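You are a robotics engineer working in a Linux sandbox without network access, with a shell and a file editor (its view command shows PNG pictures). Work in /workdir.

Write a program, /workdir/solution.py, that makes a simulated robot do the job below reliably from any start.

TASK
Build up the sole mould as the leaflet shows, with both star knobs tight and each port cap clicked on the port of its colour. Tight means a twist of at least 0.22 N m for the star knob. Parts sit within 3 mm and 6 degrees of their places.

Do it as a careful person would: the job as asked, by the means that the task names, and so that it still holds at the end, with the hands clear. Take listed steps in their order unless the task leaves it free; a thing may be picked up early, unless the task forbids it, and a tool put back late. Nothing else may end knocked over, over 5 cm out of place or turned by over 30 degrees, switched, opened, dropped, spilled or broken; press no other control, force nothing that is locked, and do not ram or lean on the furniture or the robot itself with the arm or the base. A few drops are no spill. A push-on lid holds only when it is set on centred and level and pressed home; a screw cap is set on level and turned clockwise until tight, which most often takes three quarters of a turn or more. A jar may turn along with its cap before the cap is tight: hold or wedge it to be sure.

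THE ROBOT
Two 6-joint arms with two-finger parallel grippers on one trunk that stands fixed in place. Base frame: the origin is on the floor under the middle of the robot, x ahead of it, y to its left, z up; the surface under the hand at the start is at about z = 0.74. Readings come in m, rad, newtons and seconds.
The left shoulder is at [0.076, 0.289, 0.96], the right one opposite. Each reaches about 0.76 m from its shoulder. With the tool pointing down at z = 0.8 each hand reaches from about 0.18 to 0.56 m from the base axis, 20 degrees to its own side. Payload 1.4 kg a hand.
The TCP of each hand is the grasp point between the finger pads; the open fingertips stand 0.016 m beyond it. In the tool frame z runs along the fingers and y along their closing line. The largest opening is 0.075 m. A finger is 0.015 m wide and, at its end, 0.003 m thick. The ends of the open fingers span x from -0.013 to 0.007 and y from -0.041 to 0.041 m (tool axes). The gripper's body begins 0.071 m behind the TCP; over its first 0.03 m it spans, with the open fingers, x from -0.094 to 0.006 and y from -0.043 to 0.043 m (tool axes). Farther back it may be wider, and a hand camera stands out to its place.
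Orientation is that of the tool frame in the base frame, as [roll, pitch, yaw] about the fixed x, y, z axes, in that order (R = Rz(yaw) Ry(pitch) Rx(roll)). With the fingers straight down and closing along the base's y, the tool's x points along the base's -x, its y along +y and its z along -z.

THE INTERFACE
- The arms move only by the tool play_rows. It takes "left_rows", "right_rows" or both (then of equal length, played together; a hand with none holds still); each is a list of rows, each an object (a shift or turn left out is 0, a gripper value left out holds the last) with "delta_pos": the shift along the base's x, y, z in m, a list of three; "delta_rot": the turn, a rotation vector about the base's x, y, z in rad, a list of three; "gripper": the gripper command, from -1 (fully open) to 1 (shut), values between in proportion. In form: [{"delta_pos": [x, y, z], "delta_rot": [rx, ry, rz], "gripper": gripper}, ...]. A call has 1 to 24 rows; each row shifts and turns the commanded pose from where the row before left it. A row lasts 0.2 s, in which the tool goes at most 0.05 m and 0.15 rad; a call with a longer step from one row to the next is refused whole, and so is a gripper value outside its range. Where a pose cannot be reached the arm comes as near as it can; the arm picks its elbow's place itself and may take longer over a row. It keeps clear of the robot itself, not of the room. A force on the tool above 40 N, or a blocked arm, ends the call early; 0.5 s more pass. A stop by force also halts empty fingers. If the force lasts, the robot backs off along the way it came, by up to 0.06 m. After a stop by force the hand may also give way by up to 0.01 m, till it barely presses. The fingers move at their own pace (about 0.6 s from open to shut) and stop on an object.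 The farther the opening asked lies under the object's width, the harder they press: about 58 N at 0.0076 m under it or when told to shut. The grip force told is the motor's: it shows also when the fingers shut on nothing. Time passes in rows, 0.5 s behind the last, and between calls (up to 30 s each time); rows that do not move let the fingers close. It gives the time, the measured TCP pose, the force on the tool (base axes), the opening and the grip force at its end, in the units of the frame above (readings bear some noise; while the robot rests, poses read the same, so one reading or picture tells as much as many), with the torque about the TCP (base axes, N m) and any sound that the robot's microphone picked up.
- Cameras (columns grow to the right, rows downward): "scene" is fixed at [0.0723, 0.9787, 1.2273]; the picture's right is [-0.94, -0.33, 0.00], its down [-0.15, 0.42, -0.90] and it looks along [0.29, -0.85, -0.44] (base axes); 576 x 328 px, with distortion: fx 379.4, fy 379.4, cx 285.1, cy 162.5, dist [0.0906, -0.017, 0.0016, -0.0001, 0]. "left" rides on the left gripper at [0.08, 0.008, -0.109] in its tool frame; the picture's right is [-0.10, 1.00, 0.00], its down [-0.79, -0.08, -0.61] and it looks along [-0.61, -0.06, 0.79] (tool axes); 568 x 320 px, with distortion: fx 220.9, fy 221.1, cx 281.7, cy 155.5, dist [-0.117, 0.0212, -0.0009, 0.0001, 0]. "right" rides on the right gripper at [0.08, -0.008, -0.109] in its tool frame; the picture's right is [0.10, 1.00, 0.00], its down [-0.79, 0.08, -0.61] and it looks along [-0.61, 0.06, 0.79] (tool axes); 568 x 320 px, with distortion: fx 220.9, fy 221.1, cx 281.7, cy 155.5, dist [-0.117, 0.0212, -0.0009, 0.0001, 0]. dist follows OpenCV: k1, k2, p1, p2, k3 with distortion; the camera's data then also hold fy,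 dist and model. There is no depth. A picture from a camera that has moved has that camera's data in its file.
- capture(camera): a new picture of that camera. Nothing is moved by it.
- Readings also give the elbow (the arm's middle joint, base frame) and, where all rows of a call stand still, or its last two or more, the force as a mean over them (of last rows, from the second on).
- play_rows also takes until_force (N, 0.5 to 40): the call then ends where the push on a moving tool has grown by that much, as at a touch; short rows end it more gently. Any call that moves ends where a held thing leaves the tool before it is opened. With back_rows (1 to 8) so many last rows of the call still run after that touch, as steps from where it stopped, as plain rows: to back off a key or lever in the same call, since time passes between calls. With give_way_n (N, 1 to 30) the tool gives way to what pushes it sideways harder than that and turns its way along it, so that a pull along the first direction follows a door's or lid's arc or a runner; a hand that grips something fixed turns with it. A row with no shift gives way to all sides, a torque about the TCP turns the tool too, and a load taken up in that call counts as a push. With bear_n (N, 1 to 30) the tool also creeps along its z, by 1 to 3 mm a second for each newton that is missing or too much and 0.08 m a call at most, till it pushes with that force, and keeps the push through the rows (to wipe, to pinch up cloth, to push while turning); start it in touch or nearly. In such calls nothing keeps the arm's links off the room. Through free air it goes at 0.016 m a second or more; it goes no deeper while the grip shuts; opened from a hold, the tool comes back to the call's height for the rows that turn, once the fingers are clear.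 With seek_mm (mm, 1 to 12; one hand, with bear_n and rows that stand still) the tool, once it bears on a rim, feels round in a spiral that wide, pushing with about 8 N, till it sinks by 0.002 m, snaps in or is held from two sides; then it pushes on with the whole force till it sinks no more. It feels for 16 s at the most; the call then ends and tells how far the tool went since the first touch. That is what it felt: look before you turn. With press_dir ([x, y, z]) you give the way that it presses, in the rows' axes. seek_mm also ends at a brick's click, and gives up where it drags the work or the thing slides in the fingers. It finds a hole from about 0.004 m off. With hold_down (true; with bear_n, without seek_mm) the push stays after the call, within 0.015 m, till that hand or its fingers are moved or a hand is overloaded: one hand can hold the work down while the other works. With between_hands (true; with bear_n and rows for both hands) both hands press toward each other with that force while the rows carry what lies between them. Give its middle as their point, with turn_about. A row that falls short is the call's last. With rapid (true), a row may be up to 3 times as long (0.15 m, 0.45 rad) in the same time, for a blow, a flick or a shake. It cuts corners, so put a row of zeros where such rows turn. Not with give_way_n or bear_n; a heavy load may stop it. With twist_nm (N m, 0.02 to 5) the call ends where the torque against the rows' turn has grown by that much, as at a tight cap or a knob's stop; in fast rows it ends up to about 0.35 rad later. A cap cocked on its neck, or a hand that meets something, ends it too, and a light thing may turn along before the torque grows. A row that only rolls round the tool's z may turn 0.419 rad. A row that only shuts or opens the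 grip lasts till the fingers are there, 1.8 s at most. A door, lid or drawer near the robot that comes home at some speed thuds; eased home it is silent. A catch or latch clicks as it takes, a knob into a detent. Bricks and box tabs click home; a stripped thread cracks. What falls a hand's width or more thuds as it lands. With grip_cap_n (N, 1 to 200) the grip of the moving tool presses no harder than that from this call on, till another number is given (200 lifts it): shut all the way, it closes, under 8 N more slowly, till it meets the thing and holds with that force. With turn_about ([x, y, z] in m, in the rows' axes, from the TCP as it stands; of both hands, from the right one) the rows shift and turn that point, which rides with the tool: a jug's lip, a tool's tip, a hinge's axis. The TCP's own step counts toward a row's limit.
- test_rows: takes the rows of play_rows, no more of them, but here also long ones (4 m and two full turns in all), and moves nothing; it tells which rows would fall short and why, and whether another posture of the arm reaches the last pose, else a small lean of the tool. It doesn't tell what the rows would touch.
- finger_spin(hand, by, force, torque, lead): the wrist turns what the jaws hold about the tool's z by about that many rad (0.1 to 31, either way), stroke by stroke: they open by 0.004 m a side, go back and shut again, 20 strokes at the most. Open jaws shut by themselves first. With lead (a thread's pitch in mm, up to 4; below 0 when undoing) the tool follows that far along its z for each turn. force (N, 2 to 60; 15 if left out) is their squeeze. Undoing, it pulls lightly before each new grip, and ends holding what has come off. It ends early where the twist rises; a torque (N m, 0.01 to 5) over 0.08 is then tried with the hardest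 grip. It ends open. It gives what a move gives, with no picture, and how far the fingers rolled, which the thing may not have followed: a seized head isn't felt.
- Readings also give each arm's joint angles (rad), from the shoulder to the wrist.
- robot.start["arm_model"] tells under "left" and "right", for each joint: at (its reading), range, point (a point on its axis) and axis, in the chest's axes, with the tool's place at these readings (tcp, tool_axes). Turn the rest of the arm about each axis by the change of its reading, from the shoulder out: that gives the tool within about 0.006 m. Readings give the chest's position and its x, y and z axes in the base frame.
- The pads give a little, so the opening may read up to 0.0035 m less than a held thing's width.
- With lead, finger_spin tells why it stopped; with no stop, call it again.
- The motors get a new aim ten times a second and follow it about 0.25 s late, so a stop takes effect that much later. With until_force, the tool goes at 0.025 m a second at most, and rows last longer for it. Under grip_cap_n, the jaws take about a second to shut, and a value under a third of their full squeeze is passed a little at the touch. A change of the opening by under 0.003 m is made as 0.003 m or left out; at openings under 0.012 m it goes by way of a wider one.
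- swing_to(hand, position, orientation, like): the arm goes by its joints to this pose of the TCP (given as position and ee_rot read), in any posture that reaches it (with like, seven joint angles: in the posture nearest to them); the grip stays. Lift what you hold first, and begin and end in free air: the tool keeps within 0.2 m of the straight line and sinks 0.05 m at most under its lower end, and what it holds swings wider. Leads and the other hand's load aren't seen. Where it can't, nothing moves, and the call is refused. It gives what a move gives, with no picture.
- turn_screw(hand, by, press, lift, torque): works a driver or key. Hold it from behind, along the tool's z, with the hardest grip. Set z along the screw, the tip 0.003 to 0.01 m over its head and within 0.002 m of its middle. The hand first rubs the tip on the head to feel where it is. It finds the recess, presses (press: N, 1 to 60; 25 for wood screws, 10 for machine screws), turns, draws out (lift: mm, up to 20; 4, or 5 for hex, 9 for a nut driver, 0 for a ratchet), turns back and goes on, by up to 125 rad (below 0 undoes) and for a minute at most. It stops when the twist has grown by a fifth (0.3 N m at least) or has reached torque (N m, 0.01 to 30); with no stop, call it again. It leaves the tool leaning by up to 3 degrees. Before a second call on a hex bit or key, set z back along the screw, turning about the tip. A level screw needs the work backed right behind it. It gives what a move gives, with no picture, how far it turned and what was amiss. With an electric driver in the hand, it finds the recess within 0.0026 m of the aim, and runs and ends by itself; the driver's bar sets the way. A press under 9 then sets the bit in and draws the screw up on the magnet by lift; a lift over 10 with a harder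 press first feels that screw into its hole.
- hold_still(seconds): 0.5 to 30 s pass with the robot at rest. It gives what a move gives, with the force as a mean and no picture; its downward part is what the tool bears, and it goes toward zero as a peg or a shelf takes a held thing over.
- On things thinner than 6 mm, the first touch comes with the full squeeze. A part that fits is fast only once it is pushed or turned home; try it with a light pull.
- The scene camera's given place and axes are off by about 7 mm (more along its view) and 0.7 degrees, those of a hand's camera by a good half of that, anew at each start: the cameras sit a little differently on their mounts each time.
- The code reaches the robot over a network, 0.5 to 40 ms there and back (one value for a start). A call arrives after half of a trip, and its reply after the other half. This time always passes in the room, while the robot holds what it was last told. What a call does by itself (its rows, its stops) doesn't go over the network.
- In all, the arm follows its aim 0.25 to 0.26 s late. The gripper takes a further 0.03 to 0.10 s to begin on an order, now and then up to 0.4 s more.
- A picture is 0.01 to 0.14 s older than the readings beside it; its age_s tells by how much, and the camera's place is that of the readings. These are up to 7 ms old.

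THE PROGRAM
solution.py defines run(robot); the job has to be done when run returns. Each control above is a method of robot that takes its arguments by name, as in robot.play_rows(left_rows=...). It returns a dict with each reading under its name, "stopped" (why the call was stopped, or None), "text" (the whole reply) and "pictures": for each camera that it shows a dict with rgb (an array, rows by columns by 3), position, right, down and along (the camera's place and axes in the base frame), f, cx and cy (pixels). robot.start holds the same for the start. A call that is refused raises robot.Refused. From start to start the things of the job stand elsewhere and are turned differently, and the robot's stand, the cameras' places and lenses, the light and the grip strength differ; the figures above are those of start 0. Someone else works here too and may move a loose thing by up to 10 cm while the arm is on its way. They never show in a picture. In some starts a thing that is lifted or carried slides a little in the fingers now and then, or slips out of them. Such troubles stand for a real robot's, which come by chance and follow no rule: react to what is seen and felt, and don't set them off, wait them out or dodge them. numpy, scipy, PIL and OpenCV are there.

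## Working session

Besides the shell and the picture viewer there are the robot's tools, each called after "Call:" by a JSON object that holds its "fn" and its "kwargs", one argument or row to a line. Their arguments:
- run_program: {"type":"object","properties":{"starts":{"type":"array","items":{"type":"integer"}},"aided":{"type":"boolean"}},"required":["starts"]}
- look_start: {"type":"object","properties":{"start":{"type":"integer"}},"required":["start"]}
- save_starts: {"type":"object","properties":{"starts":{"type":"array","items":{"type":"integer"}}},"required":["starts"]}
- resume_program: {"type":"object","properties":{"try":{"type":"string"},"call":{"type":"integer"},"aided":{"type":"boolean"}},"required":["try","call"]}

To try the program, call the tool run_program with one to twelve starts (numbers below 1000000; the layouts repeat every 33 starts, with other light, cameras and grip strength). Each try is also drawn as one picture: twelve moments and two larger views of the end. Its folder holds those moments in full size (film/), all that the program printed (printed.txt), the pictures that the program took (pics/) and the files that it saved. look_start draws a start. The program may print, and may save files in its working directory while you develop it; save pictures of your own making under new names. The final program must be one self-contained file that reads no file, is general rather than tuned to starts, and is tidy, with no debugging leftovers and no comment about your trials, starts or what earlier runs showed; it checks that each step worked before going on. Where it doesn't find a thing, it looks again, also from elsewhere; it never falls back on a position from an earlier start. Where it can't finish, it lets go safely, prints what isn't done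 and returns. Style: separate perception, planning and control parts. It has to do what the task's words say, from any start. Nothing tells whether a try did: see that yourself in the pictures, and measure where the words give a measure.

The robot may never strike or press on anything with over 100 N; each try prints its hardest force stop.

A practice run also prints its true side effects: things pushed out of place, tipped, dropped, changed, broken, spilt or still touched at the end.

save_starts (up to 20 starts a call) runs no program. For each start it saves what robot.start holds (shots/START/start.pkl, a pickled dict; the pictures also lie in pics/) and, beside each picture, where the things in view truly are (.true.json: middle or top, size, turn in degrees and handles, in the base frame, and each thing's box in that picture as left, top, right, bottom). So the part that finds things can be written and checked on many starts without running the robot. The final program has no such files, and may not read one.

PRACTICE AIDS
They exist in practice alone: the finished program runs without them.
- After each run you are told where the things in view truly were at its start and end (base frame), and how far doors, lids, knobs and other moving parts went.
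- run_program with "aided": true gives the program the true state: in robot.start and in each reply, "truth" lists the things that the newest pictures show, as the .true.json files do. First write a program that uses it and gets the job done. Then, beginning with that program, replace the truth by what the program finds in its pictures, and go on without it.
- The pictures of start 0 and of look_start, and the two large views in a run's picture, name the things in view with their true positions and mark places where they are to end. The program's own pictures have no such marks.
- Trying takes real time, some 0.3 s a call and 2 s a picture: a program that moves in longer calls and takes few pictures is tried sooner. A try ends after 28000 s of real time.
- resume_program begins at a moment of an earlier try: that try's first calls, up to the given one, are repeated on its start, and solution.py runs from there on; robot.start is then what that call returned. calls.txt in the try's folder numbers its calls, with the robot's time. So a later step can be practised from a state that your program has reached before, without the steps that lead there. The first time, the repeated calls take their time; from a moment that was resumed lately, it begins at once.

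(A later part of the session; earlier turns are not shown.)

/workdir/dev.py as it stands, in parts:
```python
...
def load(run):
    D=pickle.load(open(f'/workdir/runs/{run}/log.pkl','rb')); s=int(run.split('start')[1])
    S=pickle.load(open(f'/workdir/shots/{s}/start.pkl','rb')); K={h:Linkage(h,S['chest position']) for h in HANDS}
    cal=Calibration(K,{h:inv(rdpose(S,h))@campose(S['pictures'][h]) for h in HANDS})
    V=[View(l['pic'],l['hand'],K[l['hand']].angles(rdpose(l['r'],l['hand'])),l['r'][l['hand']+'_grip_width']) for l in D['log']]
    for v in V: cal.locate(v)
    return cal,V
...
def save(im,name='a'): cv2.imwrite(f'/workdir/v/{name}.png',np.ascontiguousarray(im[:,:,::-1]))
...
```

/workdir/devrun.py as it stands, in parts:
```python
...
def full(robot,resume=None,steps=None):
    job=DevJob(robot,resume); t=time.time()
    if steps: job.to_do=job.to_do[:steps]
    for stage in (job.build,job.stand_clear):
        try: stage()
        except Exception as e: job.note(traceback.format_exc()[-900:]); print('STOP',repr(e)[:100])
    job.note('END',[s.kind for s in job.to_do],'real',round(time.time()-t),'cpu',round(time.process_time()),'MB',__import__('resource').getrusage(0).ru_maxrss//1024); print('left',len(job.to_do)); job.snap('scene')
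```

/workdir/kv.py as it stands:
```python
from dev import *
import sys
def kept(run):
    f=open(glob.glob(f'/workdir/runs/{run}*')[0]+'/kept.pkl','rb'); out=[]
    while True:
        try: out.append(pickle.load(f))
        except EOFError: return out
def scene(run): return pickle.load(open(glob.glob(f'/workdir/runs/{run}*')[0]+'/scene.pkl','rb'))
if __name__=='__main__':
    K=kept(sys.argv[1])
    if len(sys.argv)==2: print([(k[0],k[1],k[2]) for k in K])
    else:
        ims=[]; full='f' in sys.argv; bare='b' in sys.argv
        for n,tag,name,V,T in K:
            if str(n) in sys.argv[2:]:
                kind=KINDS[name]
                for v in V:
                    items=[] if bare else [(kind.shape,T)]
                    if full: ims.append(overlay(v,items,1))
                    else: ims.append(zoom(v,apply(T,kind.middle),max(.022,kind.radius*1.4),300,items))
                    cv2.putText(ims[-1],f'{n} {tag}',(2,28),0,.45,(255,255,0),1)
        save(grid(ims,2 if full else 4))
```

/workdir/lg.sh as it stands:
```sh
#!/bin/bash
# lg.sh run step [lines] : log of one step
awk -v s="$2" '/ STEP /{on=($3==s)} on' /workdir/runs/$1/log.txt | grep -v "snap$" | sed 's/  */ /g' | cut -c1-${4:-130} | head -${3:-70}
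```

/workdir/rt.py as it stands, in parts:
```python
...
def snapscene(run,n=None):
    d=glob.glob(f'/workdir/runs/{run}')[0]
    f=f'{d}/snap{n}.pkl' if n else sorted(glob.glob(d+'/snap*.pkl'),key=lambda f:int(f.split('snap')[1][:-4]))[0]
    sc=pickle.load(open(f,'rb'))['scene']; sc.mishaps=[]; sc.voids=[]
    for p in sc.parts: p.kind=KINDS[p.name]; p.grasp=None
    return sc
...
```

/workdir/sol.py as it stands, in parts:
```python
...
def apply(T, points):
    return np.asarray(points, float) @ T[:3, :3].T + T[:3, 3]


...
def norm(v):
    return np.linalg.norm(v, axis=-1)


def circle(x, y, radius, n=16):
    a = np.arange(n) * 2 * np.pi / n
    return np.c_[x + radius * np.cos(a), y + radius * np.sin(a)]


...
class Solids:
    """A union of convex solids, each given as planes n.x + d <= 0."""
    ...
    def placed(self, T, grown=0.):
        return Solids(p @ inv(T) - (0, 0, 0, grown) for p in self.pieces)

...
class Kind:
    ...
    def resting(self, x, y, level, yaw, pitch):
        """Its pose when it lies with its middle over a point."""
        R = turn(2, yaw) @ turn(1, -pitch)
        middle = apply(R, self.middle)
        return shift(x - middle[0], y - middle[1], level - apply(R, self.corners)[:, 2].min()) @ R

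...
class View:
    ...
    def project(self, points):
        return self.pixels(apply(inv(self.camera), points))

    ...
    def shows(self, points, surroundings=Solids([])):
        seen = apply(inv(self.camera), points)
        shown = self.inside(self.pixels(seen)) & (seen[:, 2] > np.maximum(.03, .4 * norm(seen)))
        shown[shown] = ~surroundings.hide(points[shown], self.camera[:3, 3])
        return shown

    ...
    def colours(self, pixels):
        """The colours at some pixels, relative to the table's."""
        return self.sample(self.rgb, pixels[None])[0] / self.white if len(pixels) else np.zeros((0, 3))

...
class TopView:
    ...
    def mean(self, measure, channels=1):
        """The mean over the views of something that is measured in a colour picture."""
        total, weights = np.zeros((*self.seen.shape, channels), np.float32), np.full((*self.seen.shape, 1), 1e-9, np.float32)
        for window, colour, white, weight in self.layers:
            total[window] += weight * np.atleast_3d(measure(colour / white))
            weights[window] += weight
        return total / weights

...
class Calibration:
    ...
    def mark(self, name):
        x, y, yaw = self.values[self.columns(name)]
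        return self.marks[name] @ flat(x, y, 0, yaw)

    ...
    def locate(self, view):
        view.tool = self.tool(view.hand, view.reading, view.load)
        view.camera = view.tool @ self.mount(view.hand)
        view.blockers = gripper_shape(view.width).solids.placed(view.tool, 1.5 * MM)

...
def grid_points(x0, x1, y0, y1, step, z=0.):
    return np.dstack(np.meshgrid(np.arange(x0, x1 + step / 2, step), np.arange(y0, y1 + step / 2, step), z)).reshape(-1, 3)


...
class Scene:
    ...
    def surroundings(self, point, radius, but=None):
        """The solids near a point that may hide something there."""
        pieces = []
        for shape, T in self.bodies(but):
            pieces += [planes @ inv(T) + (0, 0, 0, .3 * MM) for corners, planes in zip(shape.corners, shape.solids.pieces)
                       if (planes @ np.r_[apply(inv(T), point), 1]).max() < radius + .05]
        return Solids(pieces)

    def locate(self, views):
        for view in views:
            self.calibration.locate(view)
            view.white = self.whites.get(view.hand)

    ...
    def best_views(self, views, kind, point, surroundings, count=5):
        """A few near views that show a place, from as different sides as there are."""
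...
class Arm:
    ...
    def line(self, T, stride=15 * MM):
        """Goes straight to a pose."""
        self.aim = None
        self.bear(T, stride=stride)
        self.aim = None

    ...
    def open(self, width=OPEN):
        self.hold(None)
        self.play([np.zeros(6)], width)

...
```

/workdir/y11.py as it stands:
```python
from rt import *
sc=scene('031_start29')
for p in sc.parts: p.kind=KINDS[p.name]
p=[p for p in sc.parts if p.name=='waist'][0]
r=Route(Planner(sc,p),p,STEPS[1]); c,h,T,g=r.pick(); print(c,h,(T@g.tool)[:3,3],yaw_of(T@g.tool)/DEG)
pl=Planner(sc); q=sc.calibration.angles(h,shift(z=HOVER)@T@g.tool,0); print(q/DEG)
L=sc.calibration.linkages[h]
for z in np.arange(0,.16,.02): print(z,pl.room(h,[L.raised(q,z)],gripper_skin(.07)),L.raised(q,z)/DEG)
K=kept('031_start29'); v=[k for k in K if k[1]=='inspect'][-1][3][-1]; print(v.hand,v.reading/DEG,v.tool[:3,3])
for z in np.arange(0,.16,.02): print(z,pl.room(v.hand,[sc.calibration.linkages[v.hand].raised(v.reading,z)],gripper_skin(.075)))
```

```bash
cd /workdir && ./lg.sh 031_start20 15 100 170 | head -110; sed -n 895,916p runs/031_start20/texts.txt | cut -c1-260
```

```text
[978] STEP 15 knob t 1205.2
[987] inspect knob ['0.85', '0.85'] paint 0.96 ends 0.0 lean 0 [ 1.2 -0.2 0.1]
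[987] knob right tight False cost 2.2 tilt 22 touch [0. 0. 3.]
[991] before 0.75 paint 0.99 [ 0. -0.6 -0.1 -0. -0. 0.1]
[995] at grasp [-0.5 -0.1 -0.4 0.2 0.1 -0.2]
[996] width 0.032 0.035
[999] in hand 1 0.88 p0.97 e0.0 [-0.7 0. -0.1 -0.1 -1. -0.5] base [-0.5 0.2 0.6]
[999] true-est (tool axes) [-1.1 0.7 1.3] tilt 1 est 0.2
[1003] in hand 1 0.86 p0.99 e0.0 [ 0. 0. -0.1 -0. 0.1 0.1] base [-0.5 0.1 -0.1]
[1003] true-est (tool axes) [-1.5 -1. 0.5] tilt 1 est 0.4
[1006] in hand 1 0.84 p0.98 e0.0 [ 0. -0.1 0. -0.1 0.1 -0.1] base [-0.4 0.7 0.1]
[1006] true-est (tool axes) [-0.6 -1.3 0.4] tilt 1 est 0.7
[1009] over seat [ 0.4 1. 7.6 0. -0.3 0.1]
[1010] lower 0 N [ 0.1 0.1 10.2 0.1 -0.2 -0. ] 0.3
[1011] lower 0 N [ 0.3 0.9 8.3 0.2 -0.2 0.1] -2.6
[1012] lower 0 N [ 0.3 0.9 8.1 0.2 -0.3 0.1] -2.7
[1013] lower 2 N [ 0.2 0.7 7.6 0.1 -0.2 -0.1] -5.8
[1014] lower 4 N [ 0.7 0.4 7.6 -0. -0.1 -0.2] -10.4
[1017] pull 11.050151556407762 -0.8389542276526628 [1.6, 1.8, 0.0]
[1018] fitted False 7.6
[1024] in hand 1 0.23 p0.93 e0.0 [ 0.3 0.1 0.1 -0. 0.1 0. ] base [ 0.2 -0.4 0.1]
[1024] true-est (tool axes) [ 2.3 -0.1 -0.6] tilt 1 est 1.0
[1028] over seat [-0.6 -0.3 2.7 -0. -0. 0.1]
[1029] lower 0 N [ 2.4 1.3 10.2 0.4 -0.3 -0.1] -5.6
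[1030] lower 2 N [ 2.8 0.8 7.3 0.3 -0.2 -0.2] -6.5
[1031] lower 2 N [ 2.4 1.3 7.7 0.4 -0.2 -0.2] -8.2
[1032] lower 4 N [ 2.2 1.1 7.4 0.3 0. -0.3] -11.2
[1035] pull 15.810832797546915 -8.167439082184291 [5.4, 8.7, -1.5]
[1036] fitted False 7.4
[1042] in hand 1 0.33 p0.96 e0.0 [ 0.1 0. -0.1 -0.1 -0.3 0.4] base [ 0.2 0.1 -0.2]
[1042] true-est (tool axes) [ 2.1 -0.4 -0.8] tilt 0 est 0.5
[1046] over seat [-0.3 -0.5 0.7 -0.1 0.2 -0.1]
[1047] lower 0 N [-0.9 0.3 8.4 -0. -0.1 0.1] -3.4
[1048] lower 2 N [-0.8 -0.4 7.6 0.4 -0.4 0.1] 0.2
[1049] lower 4 N [-1.1 -0.2 7.2 0.2 -0.4 0.5] -3.9
[1052] pull 9.458318084753948 0.5524731823671445 [-0.4, -0.6, -0.9]
[1053] fitted False 7.2
[1058] in hand 1 0.23 p0.97 e0.0 [ 0.1 0.1 -0.1 -0. -0.1 0.1] base [ 0.5 -0.4 -0.1]
[1058] true-est (tool axes) [ 2.1 -0.6 -0.2] tilt 1 est 0.1
[1062] over seat [-0.7 1.6 0.4 0.2 0.3 -0. ]
[1063] lower 0 N [ 0.4 0.5 8.7 0.5 0.1 -0.2] -3.0
[1064] lower 2 N [-0.5 0.8 7.7 0.4 0.1 0.1] -4.6
[1065] lower 2 N [-0.3 0.7 7.8 0.4 0.1 0.2] -5.6
[1066] lower 4 N [-1.1 0.9 6.9 0.5 0.1 0.1] -4.9
[1069] pull 0.8079671045752024 -18.36628643166568 [-3.5, -5.4, -5.6]
[1070] fitted True 6.9
[1081] on seat 2 0.17 paint 0.96 ends 0.0 height -0.2
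[1090] on seat 4 0.19 paint 0.97 ends 0.0 height -0.1
[1098] inspect knob ['0.78', '0.33'] paint 0.96 ends 0.0 lean 2 [ 1.3 0. -1. ]
[1098] knob left tight False cost 0.0 tilt 2 touch [0. 0. 3.]
[1101] before 0.67 paint 0.98 [ 0. -0. 0. 0. 0. 0.]
[1104] at grasp [-0.3 -0. 0.4 0.2 0.2 0.1]
[1105] width 0.0328 0.035
[1108] in hand 1 0.66 p0.95 e0.0 [ 0.2 -0. -0.1 -0.2 0.3 -0.8] base [-0.3 0.4 0.2]
[1108] true-est (tool axes) [-1.8 -2. 3.1] tilt 0 est 2.8
[1112] the left arm was stopped: stopped in row 2 (left hand): the force on the tool passed its limit at 43 N (the readings are from after the stop); the commanded pose i
[1113] the left arm was stopped: stopped in row 5 (left hand): the force on the tool passed its limit at 40 N (the readings are from after the stop); the commanded pose i
[1114] the left arm was stopped: stopped in row 4 (left hand): the force on the tool passed its limit at 42 N (the readings are from after the stop); the commanded pose i
[1115] lower 0 N [ 0.4 -0.1 7.1 0. -0.1 0.1] -3.4
[1124] inspect knob ['0.76', '0.69'] paint 0.98 ends 0.0 lean 1 [ 3.2 0.3 -2. ]
[1124] knob left tight False cost 0.0 tilt 1 touch [0. 0. 3.]
[1127] before 0.81 paint 0.99 [-0.3 0.4 -0.1 0. -0. -0.2]
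[1130] at grasp [ 0.3 -0.5 0.1 -0. -0.1 0.2]
[1131] width 0.032 0.035
[1135] in hand 1 0.70 p0.92 e0.0 [ 0.1 -0. -0.1 -0. -0.3 0.7] base [-1.2 1.3 1.5]
[1135] true-est (tool axes) [-2.6 -0.2 0.9] tilt 0 est 1.0
[1138] in hand 1 0.67 p0.96 e0.0 [ 0.3 0.3 0.3 0.1 0.3 -1. ] base [0.4 0.2 0.7]
[1138] true-est (tool axes) [-1.1 -2.2 3.3] tilt 0 est 2.9
[1142] in hand 1 0.67 p0.91 e0.0 [ 0.1 0.1 0.1 0. 0.3 -0.7] base [0.8 0.3 0.4]
[1142] true-est (tool axes) [-0.9 -3. 3.9] tilt 0 est 1.4
[1146] over seat [-0.8 1.7 2.7 0.5 -0.2 -0.3]
[1147] lower 0 N [-0.9 1.7 10. 0.4 -0.1 -0.3] -3.2
[1148] lower 2 N [-0.8 1.6 10.2 0.4 -0.2 -0.3] -5.5
[1149] lower 4 N [-1.3 1.8 9.7 0.2 -0.2 -0.3] -7.0
[1152] pull 1.6962136824605345 -15.005392586150531 [-14.1, 5.2, -28.7]
[1153] fitted True 9.7
[1161] on seat 2 0.48 paint 0.99 ends 0.0 height 5.4
[1168] on seat 4 0.49 paint 0.95 ends 0.0 height 7.2
[1169] TRUE knob [-112.8 0.2 60. ] z [47. 72.] tilt 0 yaw 73.0
[1169] TRUE knob [113.1 0.8 60. ] z [47. 72.] tilt 0 yaw 10.0
[1180] stroke 184 False 0.0328 0.11
[1189] stroke 186 False 0.032 0.1
[1198] stroke 185 False 0.0324 0.04
[1207] stroke 185 False 0.0328 0.08
[1216] stroke 186 False 0.0328 0.09
[1224] stroke 185 False 0.0328 0.08
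[1232] stroke 185 False 0.0328 0.11
[1241] stroke 185 False 0.032 0.06
[1250] stroke 139 False 0.0324 0.05
[1261] stroke 115 False 0.032 0.01
[1270] stroke 115 False 0.032 0.05
[1278] stroke 115 False 0.0328 0.07
[1287] stroke 115 False 0.0328 0.05
[1295] stroke 114 False 0.0328 0.1
[1303] stroke 116 False 0.0328 0.06
[1310] stroke 114 False 0.032 0.05
[1317] stroke 115 False 0.0324 0.06
[1326] stroke 115 False 0.0328 0.05
[1335] stroke 115 False 0.0328 0.04
[1343] stroke 115 False 0.0328 0.07
1095 play_rows [('left_rows', 15)] None F[-2.8, 0.0, -1.0] M[-0.04, -0.01, -0.04] w0.0748 | 
1096 play_rows [('left_rows', 1)] None F[-0.8, 0.8, 0.4] M[0.02, -0.07, -0.05] w0.0748 | 
1097 play_rows [('left_rows', 1)] None F[-0.4, 1.0, -0.8] M[-0.02, 0.0, 0.01] w0.0748 | 
1099 play_rows [('left_rows', 7)] None F[-0.1, 0.6, 0.0] M[0.08, 0.01, -0.02] w0.0528 | 
1100 play_rows [('left_rows', 1)] None F[-0.4, -0.4, 0.7] M[-0.01, -0.02, -0.03] w0.0528 | 
1102 play_rows [('left_rows', 2)] None F[0.7, -0.3, 2.1] M[0.0, 0.03, 0.0] w0.0528 | 
1103 play_rows [('left_rows', 3)] None F[0.1, -0.5, 1.9] M[0.08, 0.0, 0.0] w0.0528 | 
1104 play_rows [('left_rows', 1)] None F[1.2, -0.9, -0.1] M[0.04, 0.04, 0.04] w0.0528 | 
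1105 play_rows [('left_rows', 1), ('grip_cap_n', 60)] None F[0.7, -0.7, 0.8] M[0.08, 0.05, -0.04] w0.0328 | 
1106 play_rows [('left_rows', 5)] None F[-8.5, 3.3, -20.5] M[-1.14, -0.66, 0.09] w0.0328 | 
1107 play_rows [('left_rows', 1)] None F[-8.4, 1.1, -18.0] M[-0.57, -0.34, 0.01] w0.0328 | 
1109 play_rows [('left_rows', 5)] None F[-4.3, -0.3, -25.0] M[-0.65, -0.21, 0.05] w0.0328 | 
1110 play_rows [('left_rows', 1)] None F[-1.8, 0.7, -24.9] M[-0.69, -0.26, 0.07] w0.0328 | 
1112 play_rows [('left_rows', 2)] stopped in row 2 (left hand): the force on the tool passed its limit at 43 N (the readings are from after the stop); the commanded pose is now the measured one F[0.2, -0.2, -2.1] M[-0.1, -0.08, -0.01] w0.0328 | stops so far: 1
1113 play_rows [('left_rows', 24)] stopped in row 5 (left hand): the force on the tool passed its limit at 40 N (the readings are from after the stop); the commanded pose is now the measured one F[-0.6, 0.4, -2.1] M[0.14, -0.02, -0.02] w0.0328 | stops so far: 
1114 play_rows [('left_rows', 24)] stopped in row 4 (left hand): the force on the tool passed its limit at 42 N (the readings are from after the stop); the commanded pose is now the measured one F[-1.5, 0.6, -1.7] M[-0.07, -0.01, 0.0] w0.0332 | stops so far: 3
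1115 play_rows [('left_rows', 3)] None F[0.4, -1.1, 1.6] M[0.06, -0.04, -0.04] w0.0332 | stops so far: 3, the hardest at 43 N
1116 play_rows [('left_rows', 3)] None F[0.2, -0.2, -1.8] M[-0.22, -0.11, 0.0] w0.0332 | stops so far: 3, the hardest at 43 N
1117 play_rows [('left_rows', 1)] None F[-0.4, -0.2, -1.1] M[-0.04, -0.03, 0.02] w0.0492 | stops so far: 3, the hardest at 43 N
1118 play_rows [('left_rows', 4)] None F[1.5, -0.5, -1.7] M[-0.02, -0.06, -0.03] w0.0492 | stops so far: 3, the hardest at 43 N
1119 play_rows [('left_rows', 2)] None F[2.8, -1.5, 0.3] M[-0.01, 0.08, -0.05] w0.0752 | stops so far: 3, the hardest at 43 N
1120 play_rows [('left_rows', 1)] None F[0.6, -0.8, 0.1] M[-0.03, 0.03, -0.02] w0.0752 | stops so far: 3, the hardest at 43 N
```

```bash
cd /workdir && for r in runs/029* runs/030* runs/031*; do echo -n "$(basename $r): "; awk '/ STEP /{on=($3==14||$3==15)} on && /pull/{printf "p%.0f ", $3} on && /in hand/{s=($5=="SLID")?$6:$5; if (s<.6) printf "(%s) ", s} on && /knob (left|right)/{printf "[t%s] ", $9}' $r/log.txt; echo; done
```

```text
029_start10: [t15] p0 [t7] p1 
029_start11: [t0] p0 [t7] (0.48) p1 
029_start12: [t15] p1 [t22] p0 
029_start13: [t0] p0 [t0] p0 
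029_start16: 
029_start19: 
029_start20: 
029_start7: [t0] (0.52) p1 [t0] p1 
029_start8: [t15] p1 [t30] p1 
029_start9: 
030_start16: 
031_start15: 
031_start17: [t17] [t38] (0.51) [t8] p1 [t37] p1 
031_start19: [t1] p0 [t30] (0.59) p1 
031_start2: [t7] p0 [t37] (0.45) p0 
031_start20: [t30] p1 [t22] p11 (0.23) p16 (0.33) p9 (0.23) p1 [t2] [t1] p2 
031_start23: [t15] p-0 [t30] p1 
031_start25: [t7] [t15] p1 [t29] p1 
031_start26: [t7] [t38] (0.38) [t15] p1 [t30] (0.58) p14 p1 
031_start29: 
031_start31: [t30] p1 [t0] p1 
031_start6: 
031_start9: [t15] p1 [t0] p1 
```

```bash
cd /workdir && python kv.py 031_start20 1006 1024 1042 1058 && ./lg.sh 031_start17 15 400 150 | awk 'NR<45 || NR%6==0' | tail -70
```

```text
[1542] STEP 15 knob t 2303.7
[1550] inspect knob ['0.85', '0.83'] paint 0.99 ends 0.0 lean 0 [-0.1 1.3 -0.1]
[1550] knob right tight False cost 3.9 tilt 37 touch [0. 0. 3.]
[1554] before 0.79 paint 0.97 [-0.4 0.1 -0.1 -0. 0. 0.2]
[1559] at grasp [ 0.7 0.3 0.4 -0. -0.1 -0.1]
[1560] width 0.0327 0.034100000000000005
[1563] in hand 1 0.86 p0.86 e0.0 [-0.3 -0.9 -0.4 -0.4 -1.6 -1. ] base [ 1. -0.1 -0.1]
[1563] true-est (tool axes) [0.5 1.8 1. ] tilt 1 est 0.9
[1567] in hand 1 0.81 p0.98 e0.0 [ 0. -0.1 -0.1 -0. 0.1 -0.3] base [-0. 0.9 0.2]
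[1567] true-est (tool axes) [ 1. 0.8 -0.5] tilt 1 est 0.9
[1570] in hand 1 0.88 p0.98 e0.0 [ 0.1 -0. -0.2 -0.2 -0.1 0.1] base [-0.1 0.6 -0.2]
[1570] true-est (tool axes) [-0.1 0.6 0.3] tilt 1 est 0.4
[1574] over seat [ 0.1 -0.3 0.5 -0.4 0. 0. ]
[1575] lower 0 N [ 0.2 -0.1 8.3 0.3 -0.4 -0.2] -0.2
[1576] lower 2 N [-0.5 -0.4 6.7 0.1 -0.1 -0.1] -2.9
[1577] lower 2 N [-0.5 -0.3 6.6 0.1 -0.1 -0.1] -3.7
[1578] lower 4 N [-0.6 -0.3 6. 0.4 -0.2 -0.2] -4.5
[1581] pull 1.2459796599731954 5.0620878974164825 [5.1, 1.9, -3.3]
[1582] fitted True 6.0
[1592] on seat 2 0.85 paint 0.98 ends 0.0 height 7.5
[1593] TRUE knob [-113. 0. 60.] z [47. 72.] tilt 0 yaw -68.0
[1593] TRUE knob [113. 0. 60.] z [47. 72.] tilt 0 yaw 145.0
[1604] stroke 123 False 0.0327 0.08
[1612] stroke 123 False 0.0321 0.06
[1621] stroke 123 False 0.0318 0.09
[1630] stroke 124 False 0.0324 0.09
[1638] stroke 123 False 0.0327 0.06
[1645] stroke 124 False 0.0327 -0.04
[1653] stroke 123 False 0.033 0.04
[1660] stroke 123 False 0.033 0.08
[1669] stroke 123 False 0.033 0.08
[1678] stroke 124 False 0.0327 0.1
[1685] stroke 123 False 0.0324 0.09
[1693] stroke 123 False 0.0318 0.1
[1700] stroke 123 False 0.0321 0.09
[1709] stroke 23 False 0.0324 0.06
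[1721] stroke 185 False 0.033 0.06
[1728] stroke 186 False 0.0324 0.09
[1736] stroke 185 False 0.0318 0.09
[1745] stroke 185 False 0.0324 0.07
[1754] stroke 185 False 0.0327 0.16
[1762] stroke 185 False 0.033 0.08
[1769] stroke 185 False 0.0327 0.07
[1776] stroke 185 False 0.0324 0.09
[1811] stroke 123 True 0.033 -0.08
 File "/workdir/sol.py", line 1982, in sweep
 File "/workdir/devrun.py", line 12, in f
```

View /workdir/v/a.png

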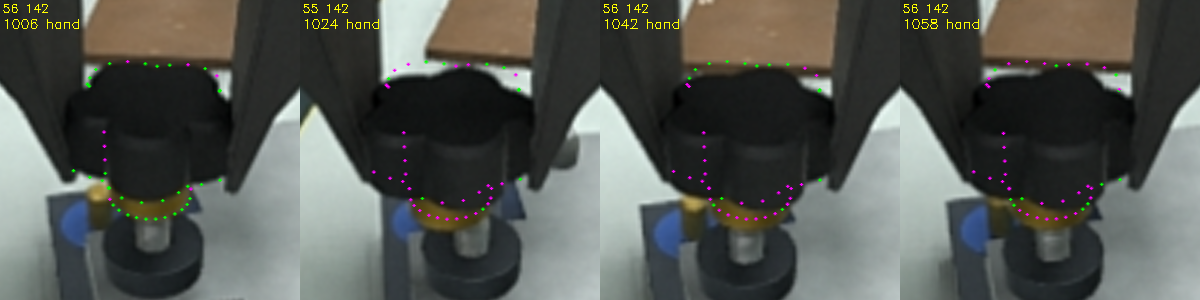

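```bash
cd /workdir && grep "stroke\|knob [01]" runs/031_start17/log.txt | tail -14 | cut -c1-100; tail -24 runs/031_start17/texts.txt | cut -c1-250
```

```text
[1721]   stroke 185 False 0.033 0.06
[1728]   stroke 186 False 0.0324 0.09
[1736]   stroke 185 False 0.0318 0.09
[1745]   stroke 185 False 0.0324 0.07
[1754]   stroke 185 False 0.0327 0.16
[1762]   stroke 185 False 0.033 0.08
[1769]   stroke 185 False 0.0327 0.07
[1776]   stroke 185 False 0.0324 0.09
[1785]   stroke 185 False 0.0318 0.04
[1794]   stroke 185 False 0.0324 0.08
[1803]   stroke 185 False 0.0327 0.07
[1811]   stroke 123 True 0.033 -0.08
[1814] knob 0 True 0.5
[1821]   stroke 124 False 0.0321 0.13
1806 play_rows [('left_rows', 24)] None F[-7.1, -1.2, 0.1] M[0.02, -0.04, 0.0] w0.0519 | 
1807 play_rows [('left_rows', 1)] None F[-1.3, -0.1, -0.4] M[0.02, -0.03, -0.03] w0.0519 | 
1808 play_rows [('left_rows', 1)] None F[8.1, -0.1, -0.6] M[-0.09, 0.0, 0.03] w0.0519 | 
1809 play_rows [('left_rows', 1)] None F[6.1, -1.1, 0.5] M[-0.04, 0.03, 0.03] w0.0519 | 
1810 play_rows [('left_rows', 1), ('grip_cap_n', 60)] None F[0.1, -0.6, -0.9] M[0.02, 0.19, -0.02] w0.033 | 
1811 play_rows [('left_rows', 24), ('twist_nm', 0.5)] stopped in row 17 (left hand): the torque grew by the amount asked; the commanded pose is now the measured one F[-0.7, 1.4, 0.0] M[-0.13, -0.06, -0.08] w0.033 | stopped in row 17 (left hand): the 
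1812 play_rows [('left_rows', 1)] None F[0.6, 0.4, 1.0] M[-0.03, 0.01, -0.01] w0.033 | 
1813 play_rows [('left_rows', 1)] None F[1.7, 0.2, -0.5] M[-0.02, 0.05, 0.01] w0.0519 | 
1814 play_rows [('left_rows', 4)] None F[-1.7, -0.4, -1.9] M[0.0, -0.03, 0.02] w0.0519 | 
1815 play_rows [('left_rows', 10)] None F[-0.4, 0.4, 0.3] M[-0.02, 0.05, -0.06] w0.0519 | 
1816 play_rows [('left_rows', 1)] None F[-1.0, 2.0, -0.4] M[-0.03, 0.01, -0.01] w0.0519 | 
1818 play_rows [('left_rows', 3)] None F[-3.8, 4.0, 0.7] M[0.0, 0.05, -0.01] w0.0519 | 
1819 play_rows [('left_rows', 1)] None F[-4.0, 2.7, -0.4] M[0.0, -0.04, -0.01] w0.0519 | 
1820 play_rows [('left_rows', 1), ('grip_cap_n', 60)] None F[1.3, -0.8, 0.9] M[0.12, 0.11, 0.0] w0.0321 | 
1821 play_rows [('left_rows', 16), ('twist_nm', 0.5)] None F[-9.9, 3.5, 0.4] M[-0.32, -0.57, 0.13] w0.0321 | 
1822 play_rows [('left_rows', 2)] None F[-1.3, 1.0, 0.0] M[-0.14, -0.23, 0.07] w0.0321 | 
1823 play_rows [('left_rows', 1)] None F[0.5, -0.4, 0.0] M[0.01, 0.0, -0.08] w0.0522 | 
1824 play_rows [('left_rows', 16)] None F[-5.6, 4.9, -0.6] M[-0.06, 0.0, -0.07] w0.0522 | 
1825 play_rows [('left_rows', 1)] None F[-3.8, 4.2, 0.4] M[-0.03, 0.0, -0.04] w0.0522 | 
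1826 play_rows [('left_rows', 1)] None F[4.0, -4.4, 0.9] M[0.02, 0.03, 0.06] w0.0522 | 
1827 play_rows [('left_rows', 1)] None F[0.4, 0.2, 0.3] M[-0.01, 0.0, 0.0] w0.0522 | 
1828 play_rows [('left_rows', 1), ('grip_cap_n', 60)] None F[-2.8, 2.1, -0.7] M[-0.27, -0.48, -0.05] w0.0321 | 
1829 play_rows [('left_rows', 1)] None F[-1.2, 1.4, 0.5] M[-0.02, -0.01, 0.06] w0.042 | 
1830 play_rows [('left_rows', 15)] None F[4.1, 3.4, 1.4] M[0.04, 0.03, 0.05] w0.042 | 
```

```bash
cd /workdir && cat rt.py | head -40; python y11.py
```

```text
"""offline routes: rt.py LAYOUT… (from the true places) """
from kv import *
from u2 import TN
def az(T): return f"t{np.arctan2(-T[2,0],-T[2,2])/DEG:.0f}"
def snapscene(run,n=None):
    d=glob.glob(f'/workdir/runs/{run}')[0]
    f=f'{d}/snap{n}.pkl' if n else sorted(glob.glob(d+'/snap*.pkl'),key=lambda f:int(f.split('snap')[1][:-4]))[0]
    sc=pickle.load(open(f,'rb'))['scene']; sc.mishaps=[]; sc.voids=[]
    for p in sc.parts: p.kind=KINDS[p.name]; p.grasp=None
    return sc
def truescene(s):
    sc=snapscene('029_start7'); cal=sc.calibration; cal.values=cal.values*0; tr=[]
    for t in truth(s):
        if not any(u['name']==t['name'] and norm(np.subtract(u['centre'],t['centre']))<.008 for u in tr): tr.append(t)
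    b=[t for t in tr if t['name']=='mould base'][0]; cal.marks['base']=flat(*b['centre'][:2],.762,b['yaw']*DEG)
    pins=sorted([t['centre'] for t in tr if t['name']=='guide pin'],key=lambda c:c[1]); d=np.subtract(pins[-1],pins[0]); yaw=np.arctan2(d[1],d[0])-np.pi/2
    cal.marks['parts board']=flat(*np.mean(pins,0)[:2],.748,yaw)@shift(-.115,-.037)
    pl=[t for t in tr if t['name']=='core plate'][0]; cal.marks['plates board']=flat(*pl['centre'][:2],.748,(pl['yaw']+90)*DEG)@shift(-.085,0)
    sc.parts=[Part(st.kind) for st in STEPS]; sc.leaflet=None
    for t in tr:
        if t['name'] in TN:
            p=[p for p in sc.parts if p.name==TN[t['name']] and p.pose is None][0]; k=p.kind
            pitch=min(k.rests,key=lambda a:abs(a-t['tilt']*DEG))
            p.lay(k.resting(*t['centre'][:2],max(t["foot_top_z"][0],.748*(pitch==0 and t["tilt"]>4)),t['yaw']*DEG,pitch))
    return sc
def choose(sc,step):
    parts=[p for p in sc.parts if p.name==step.kind and p.seat is None]
    seats=sorted([s for s in STEPS if s.kind==step.kind][-len(parts):],key=lambda s:(sc.base@s.seat)[1,3])
    parts.sort(key=lambda p:0 if p.spot is None else p.spot[1])
    return next(p for p,o in zip(parts,seats) if o is step)
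def routes(sc,verbose=False):
    out=[]; legs=0; miss=[]
    for st in STEPS:
        p=choose(sc,st); line=''; t=time.time(); first=None; sp=p.spot; ln=None if p.pose is None else round(lean_of(p.pose)/DEG)
        if p.pose is None: miss.append(st.kind); p.seat=st.seat; continue
        try:
            for leg in range(4):
                for tight in (False,True):
                    r=Route(Planner(sc,p,tight),p,st); r.total,h,T,g=r.pick()
                    if np.isfinite(r.total): break
3.0482143169248306 left [ 0.2 -0.1  0.8] 144.806664867305
[-66.5  63.2  45.1  66.8   2.  -33.8]
0.0 0.016071438789367676 [-66.5  63.2  45.1  66.8   2.  -33.8]
0.02 -0.11057227849960327 [-66.5  60.7  45.5  69.    2.  -33.8]
0.04 -0.09051704406738281 [-66.5  58.4  45.2  71.5   2.  -33.8]
0.06 -0.08134132623672485 [-66.5  54.5  48.   72.7   2.  -33.8]
0.08 -0.06128436326980591 [-66.5  52.9  46.4  75.9   2.  -33.8]
0.1 -0.050107479095458984 [-66.5  49.8  47.6  77.8   2.  -33.8]
0.12 -0.03004443645477295 [-66.5  46.9  48.1  80.2   2.  -33.8]
0.14 -0.009922623634338379 [-66.5  44.5  47.8  82.9   2.  -33.8]
left [ -64.4   47.5   70.7   56.9    1.7 -112.2] [ 0.2 -0.1  0.8]
0.0 0.03377175331115723
0.02 0.05375868082046509
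0.04 0.07374739646911621
0.06 0.09373831748962402
0.08 0.11373192071914673
0.1 0.13372892141342163
0.12 0.14229750633239746
0.14 0.027798056602478027
```

```bash
cd /workdir && cat dev.py | head -40; cat > y13.py <<'E'
from kv import *
import matplotlib
E
python y13.py; cat > y13.py <<'E'
from kv import *
from rt import snapscene
out={'vent':[],'sprue':[],'wood':[],'rack':[]}
runs=sorted(glob.glob('runs/029*')+glob.glob('runs/031*'))
for d in runs:
    run=os.path.basename(d); K=kept(run+'/../'+run) if 0 else None
    f=open(d+'/kept.pkl','rb'); K=[]
    while True:
        try: K.append(pickle.load(f))
        except EOFError: break
    V=K[0][3]; sc=snapscene(run); sc.locate(V); row={}
    for name in('vent','sprue'):
        p=[p for p in sc.parts if p.name==name][0]
        T=p.pose
        if run=='031_start15' and name=='vent': T=p.kind.resting(.408,-.083,.748,0,0)
        if T is None: continue
        X=apply(T,p.kind.middle); S=sc.surroundings(X,.02,p); C=[]
        rng=np.random.default_rng(0); P=p.kind.body[rng.integers(len(p.kind.body),size=(60,3))].mean(1); P=apply(T,P)
        for v in sc.best_views(V,p.kind,X,S,5):
            C.append(v.colours(v.project(P[v.shows(P,v.blockers+S)])))
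        out[name].append((run,np.vstack(C)))
    B=sc.calibration.mark('parts board'); P=apply(B,grid_points(-.14,.085,-.12,.12,.012)); S=sc.surroundings(P.mean(0),.3); C=[]
    S=sum((p.kind.shape.solids.placed(p.pose,.004) for p in sc.parts if p.pose is not None),Solids([]))
    for v in V:
        ok=v.shows(P,v.blockers+S)&(norm(P-v.camera[:3,3])<.33)
        if ok.any(): C.append(v.colours(v.project(P[ok])))
    out['wood'].append((run,np.vstack(C)))
pickle.dump(out,open('colours.pkl','wb'))
im=np.full((700,1400,3),255,np.uint8)
for name,col in(('wood',(150,80,0)),('sprue',(0,160,0)),('vent',(255,0,0))):
    for run,C in out[name]:
        l=np.log(C+.02)[::6 if name=='wood' else 1]; r,b,g=l[:,0]-l[:,1],l[:,2]-l[:,1],l[:,1]
        for x,y,z in zip(r,b,g):
            cv2.circle(im,(int(100+x*900),int(60-y*400)),1,(0,0,255) if name=='vent' and run=='031_start15' else col,-1)
            cv2.circle(im,(int(1200+z*200),int(60-y*400)),1,(0,0,255) if name=='vent' and run=='031_start15' else col,-1)
for x in np.arange(0,.6,.1): cv2.line(im,(int(100+x*900),0),(int(100+x*900),700),(200,200,200))
for y in np.arange(0,-1.6,-.2): cv2.line(im,(0,int(60-y*400)),(1400,int(60-y*400)),(200,200,200))
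for z in np.arange(-2,.6,.5): cv2.line(im,(int(1200+z*200),0),(int(1200+z*200),700),(200,200,200))
save(im)
E
python y13.py
```

```text
import pickle, json, time, glob
from sol import *
Find.__new__.__defaults__=(0,); Grasp.__new__.__defaults__=(.075,)
np.set_printoptions(precision=1,suppress=True,linewidth=200)
def rdpose(r,h): return pose(Rotation.from_euler('xyz',r[h+'_ee_rot']).as_matrix(),r[h+'_position'])
def campose(p):
    U,_,V=np.linalg.svd(np.array([p['right'],p['down'],p['along']],float).T); return pose(U@V,p['position'])
def load(run):
    D=pickle.load(open(f'/workdir/runs/{run}/log.pkl','rb')); s=int(run.split('start')[1])
    S=pickle.load(open(f'/workdir/shots/{s}/start.pkl','rb')); K={h:Linkage(h,S['chest position']) for h in HANDS}
    cal=Calibration(K,{h:inv(rdpose(S,h))@campose(S['pictures'][h]) for h in HANDS})
    V=[View(l['pic'],l['hand'],K[l['hand']].angles(rdpose(l['r'],l['hand'])),l['r'][l['hand']+'_grip_width']) for l in D['log']]
    for v in V: cal.locate(v)
    return cal,V
def truth(s):
    out={}
    for f in glob.glob(f'/workdir/shots/{s%33}/pics/*.true.json'):
        for t in json.load(open(f))['things']: out[(t['name'],tuple(t['centre']))]=t
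    return list(out.values())
def grid(ims,cols):
    h=max(i.shape[0] for i in ims); w=max(i.shape[1] for i in ims); M=np.zeros((-(-len(ims)//cols)*h,cols*w,3),np.uint8)
    for k,i in enumerate(ims): M[k//cols*h:k//cols*h+i.shape[0],k%cols*w:k%cols*w+i.shape[1]]=np.clip(i,0,255)
    return M
def save(im,name='a'): cv2.imwrite(f'/workdir/v/{name}.png',np.ascontiguousarray(im[:,:,::-1]))
def overlay(v,items,s=2,crop=None,block=True):
    im=cv2.resize(v.rgb,None,fx=s,fy=s,interpolation=cv2.INTER_CUBIC)
    for shape,T in items:
        e=Edges(v,shape,T,v.blockers if block else Solids([])).pair(1.5); hit=e.hits(T)
        for u,k in zip(e.pixels,hit): cv2.circle(im,(int(((u[0]+.5)*s-.5)*16),int(((u[1]+.5)*s-.5)*16)),14,(0,255,0) if k else (255,0,255),-1,cv2.LINE_AA,4)
    if crop is not None:
        x0,y0,x1,y1=[max(0,int(c*s)) for c in crop]; im=im[y0:y1,x0:x1]
    return im
def around(v,T,shape,m=12):
    u=v.project(apply(T,np.vstack(shape.corners))); return (*(u.min(0)-m),*(u.max(0)+m))
def zoom(v,X,r,n=190,items=(),block=None,gain=1.):
    e=v.camera[:3,3]; z=unit(X-e); x=unit(np.cross(z,(0,0,1.001))); y=np.cross(z,x); a=(np.arange(n)+.5)/n*2*r-r
    P=X+a[None,:,None]*x+a[:,None,None]*y; im=np.clip(v.sample(v.rgb,v.project(P),cv2.INTER_CUBIC)*gain,0,255).astype(np.uint8)
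    for shape,T in items:
        ed=Edges(v,shape,T,v.blockers+(block or Solids([]))).pair(1.5); hit=ed.hits(T); Q=apply(T,ed.points)-e; Q=Q/(Q@z)[:,None]*norm(X-e)
        for u,k in zip((np.c_[Q@x,Q@y]+r)/2/r*n-.5,hit): cv2.circle(im,tuple(np.int32(u*16)),16,(0,255,0) if k else (255,0,255),-1,cv2.LINE_AA,4)Traceback (most recent call last):
  File "/workdir/y13.py", line 2, in <module>
    import matplotlib
ModuleNotFoundError: No module named 'matplotlib'
Traceback (most recent call last):
  File "/workdir/y13.py", line 6, in <module>
    run=os.path.basename(d); K=kept(run+'/../'+run) if 0 else None
        ^^
NameError: name 'os' is not defined. Did you forget to import 'os'?
```

View /workdir/v/a.png

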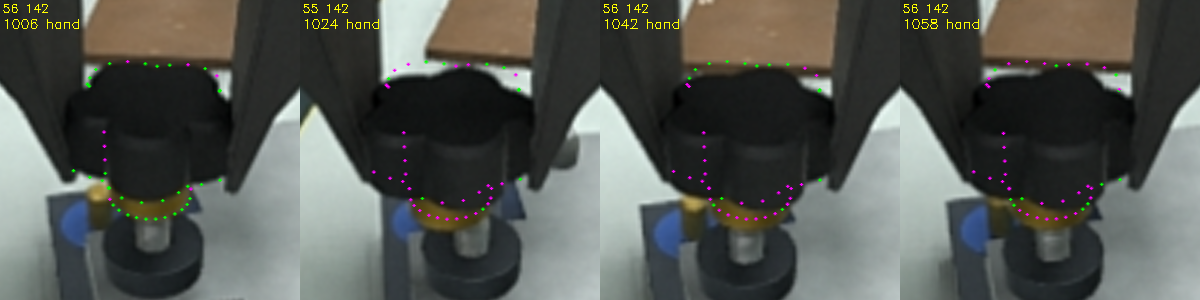

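```bash
cd /workdir && sed -i '1a import os' y13.py && sed -i "s/; K=kept(run+.*//" y13.py && python y13.py
```

```text
(no output)
```

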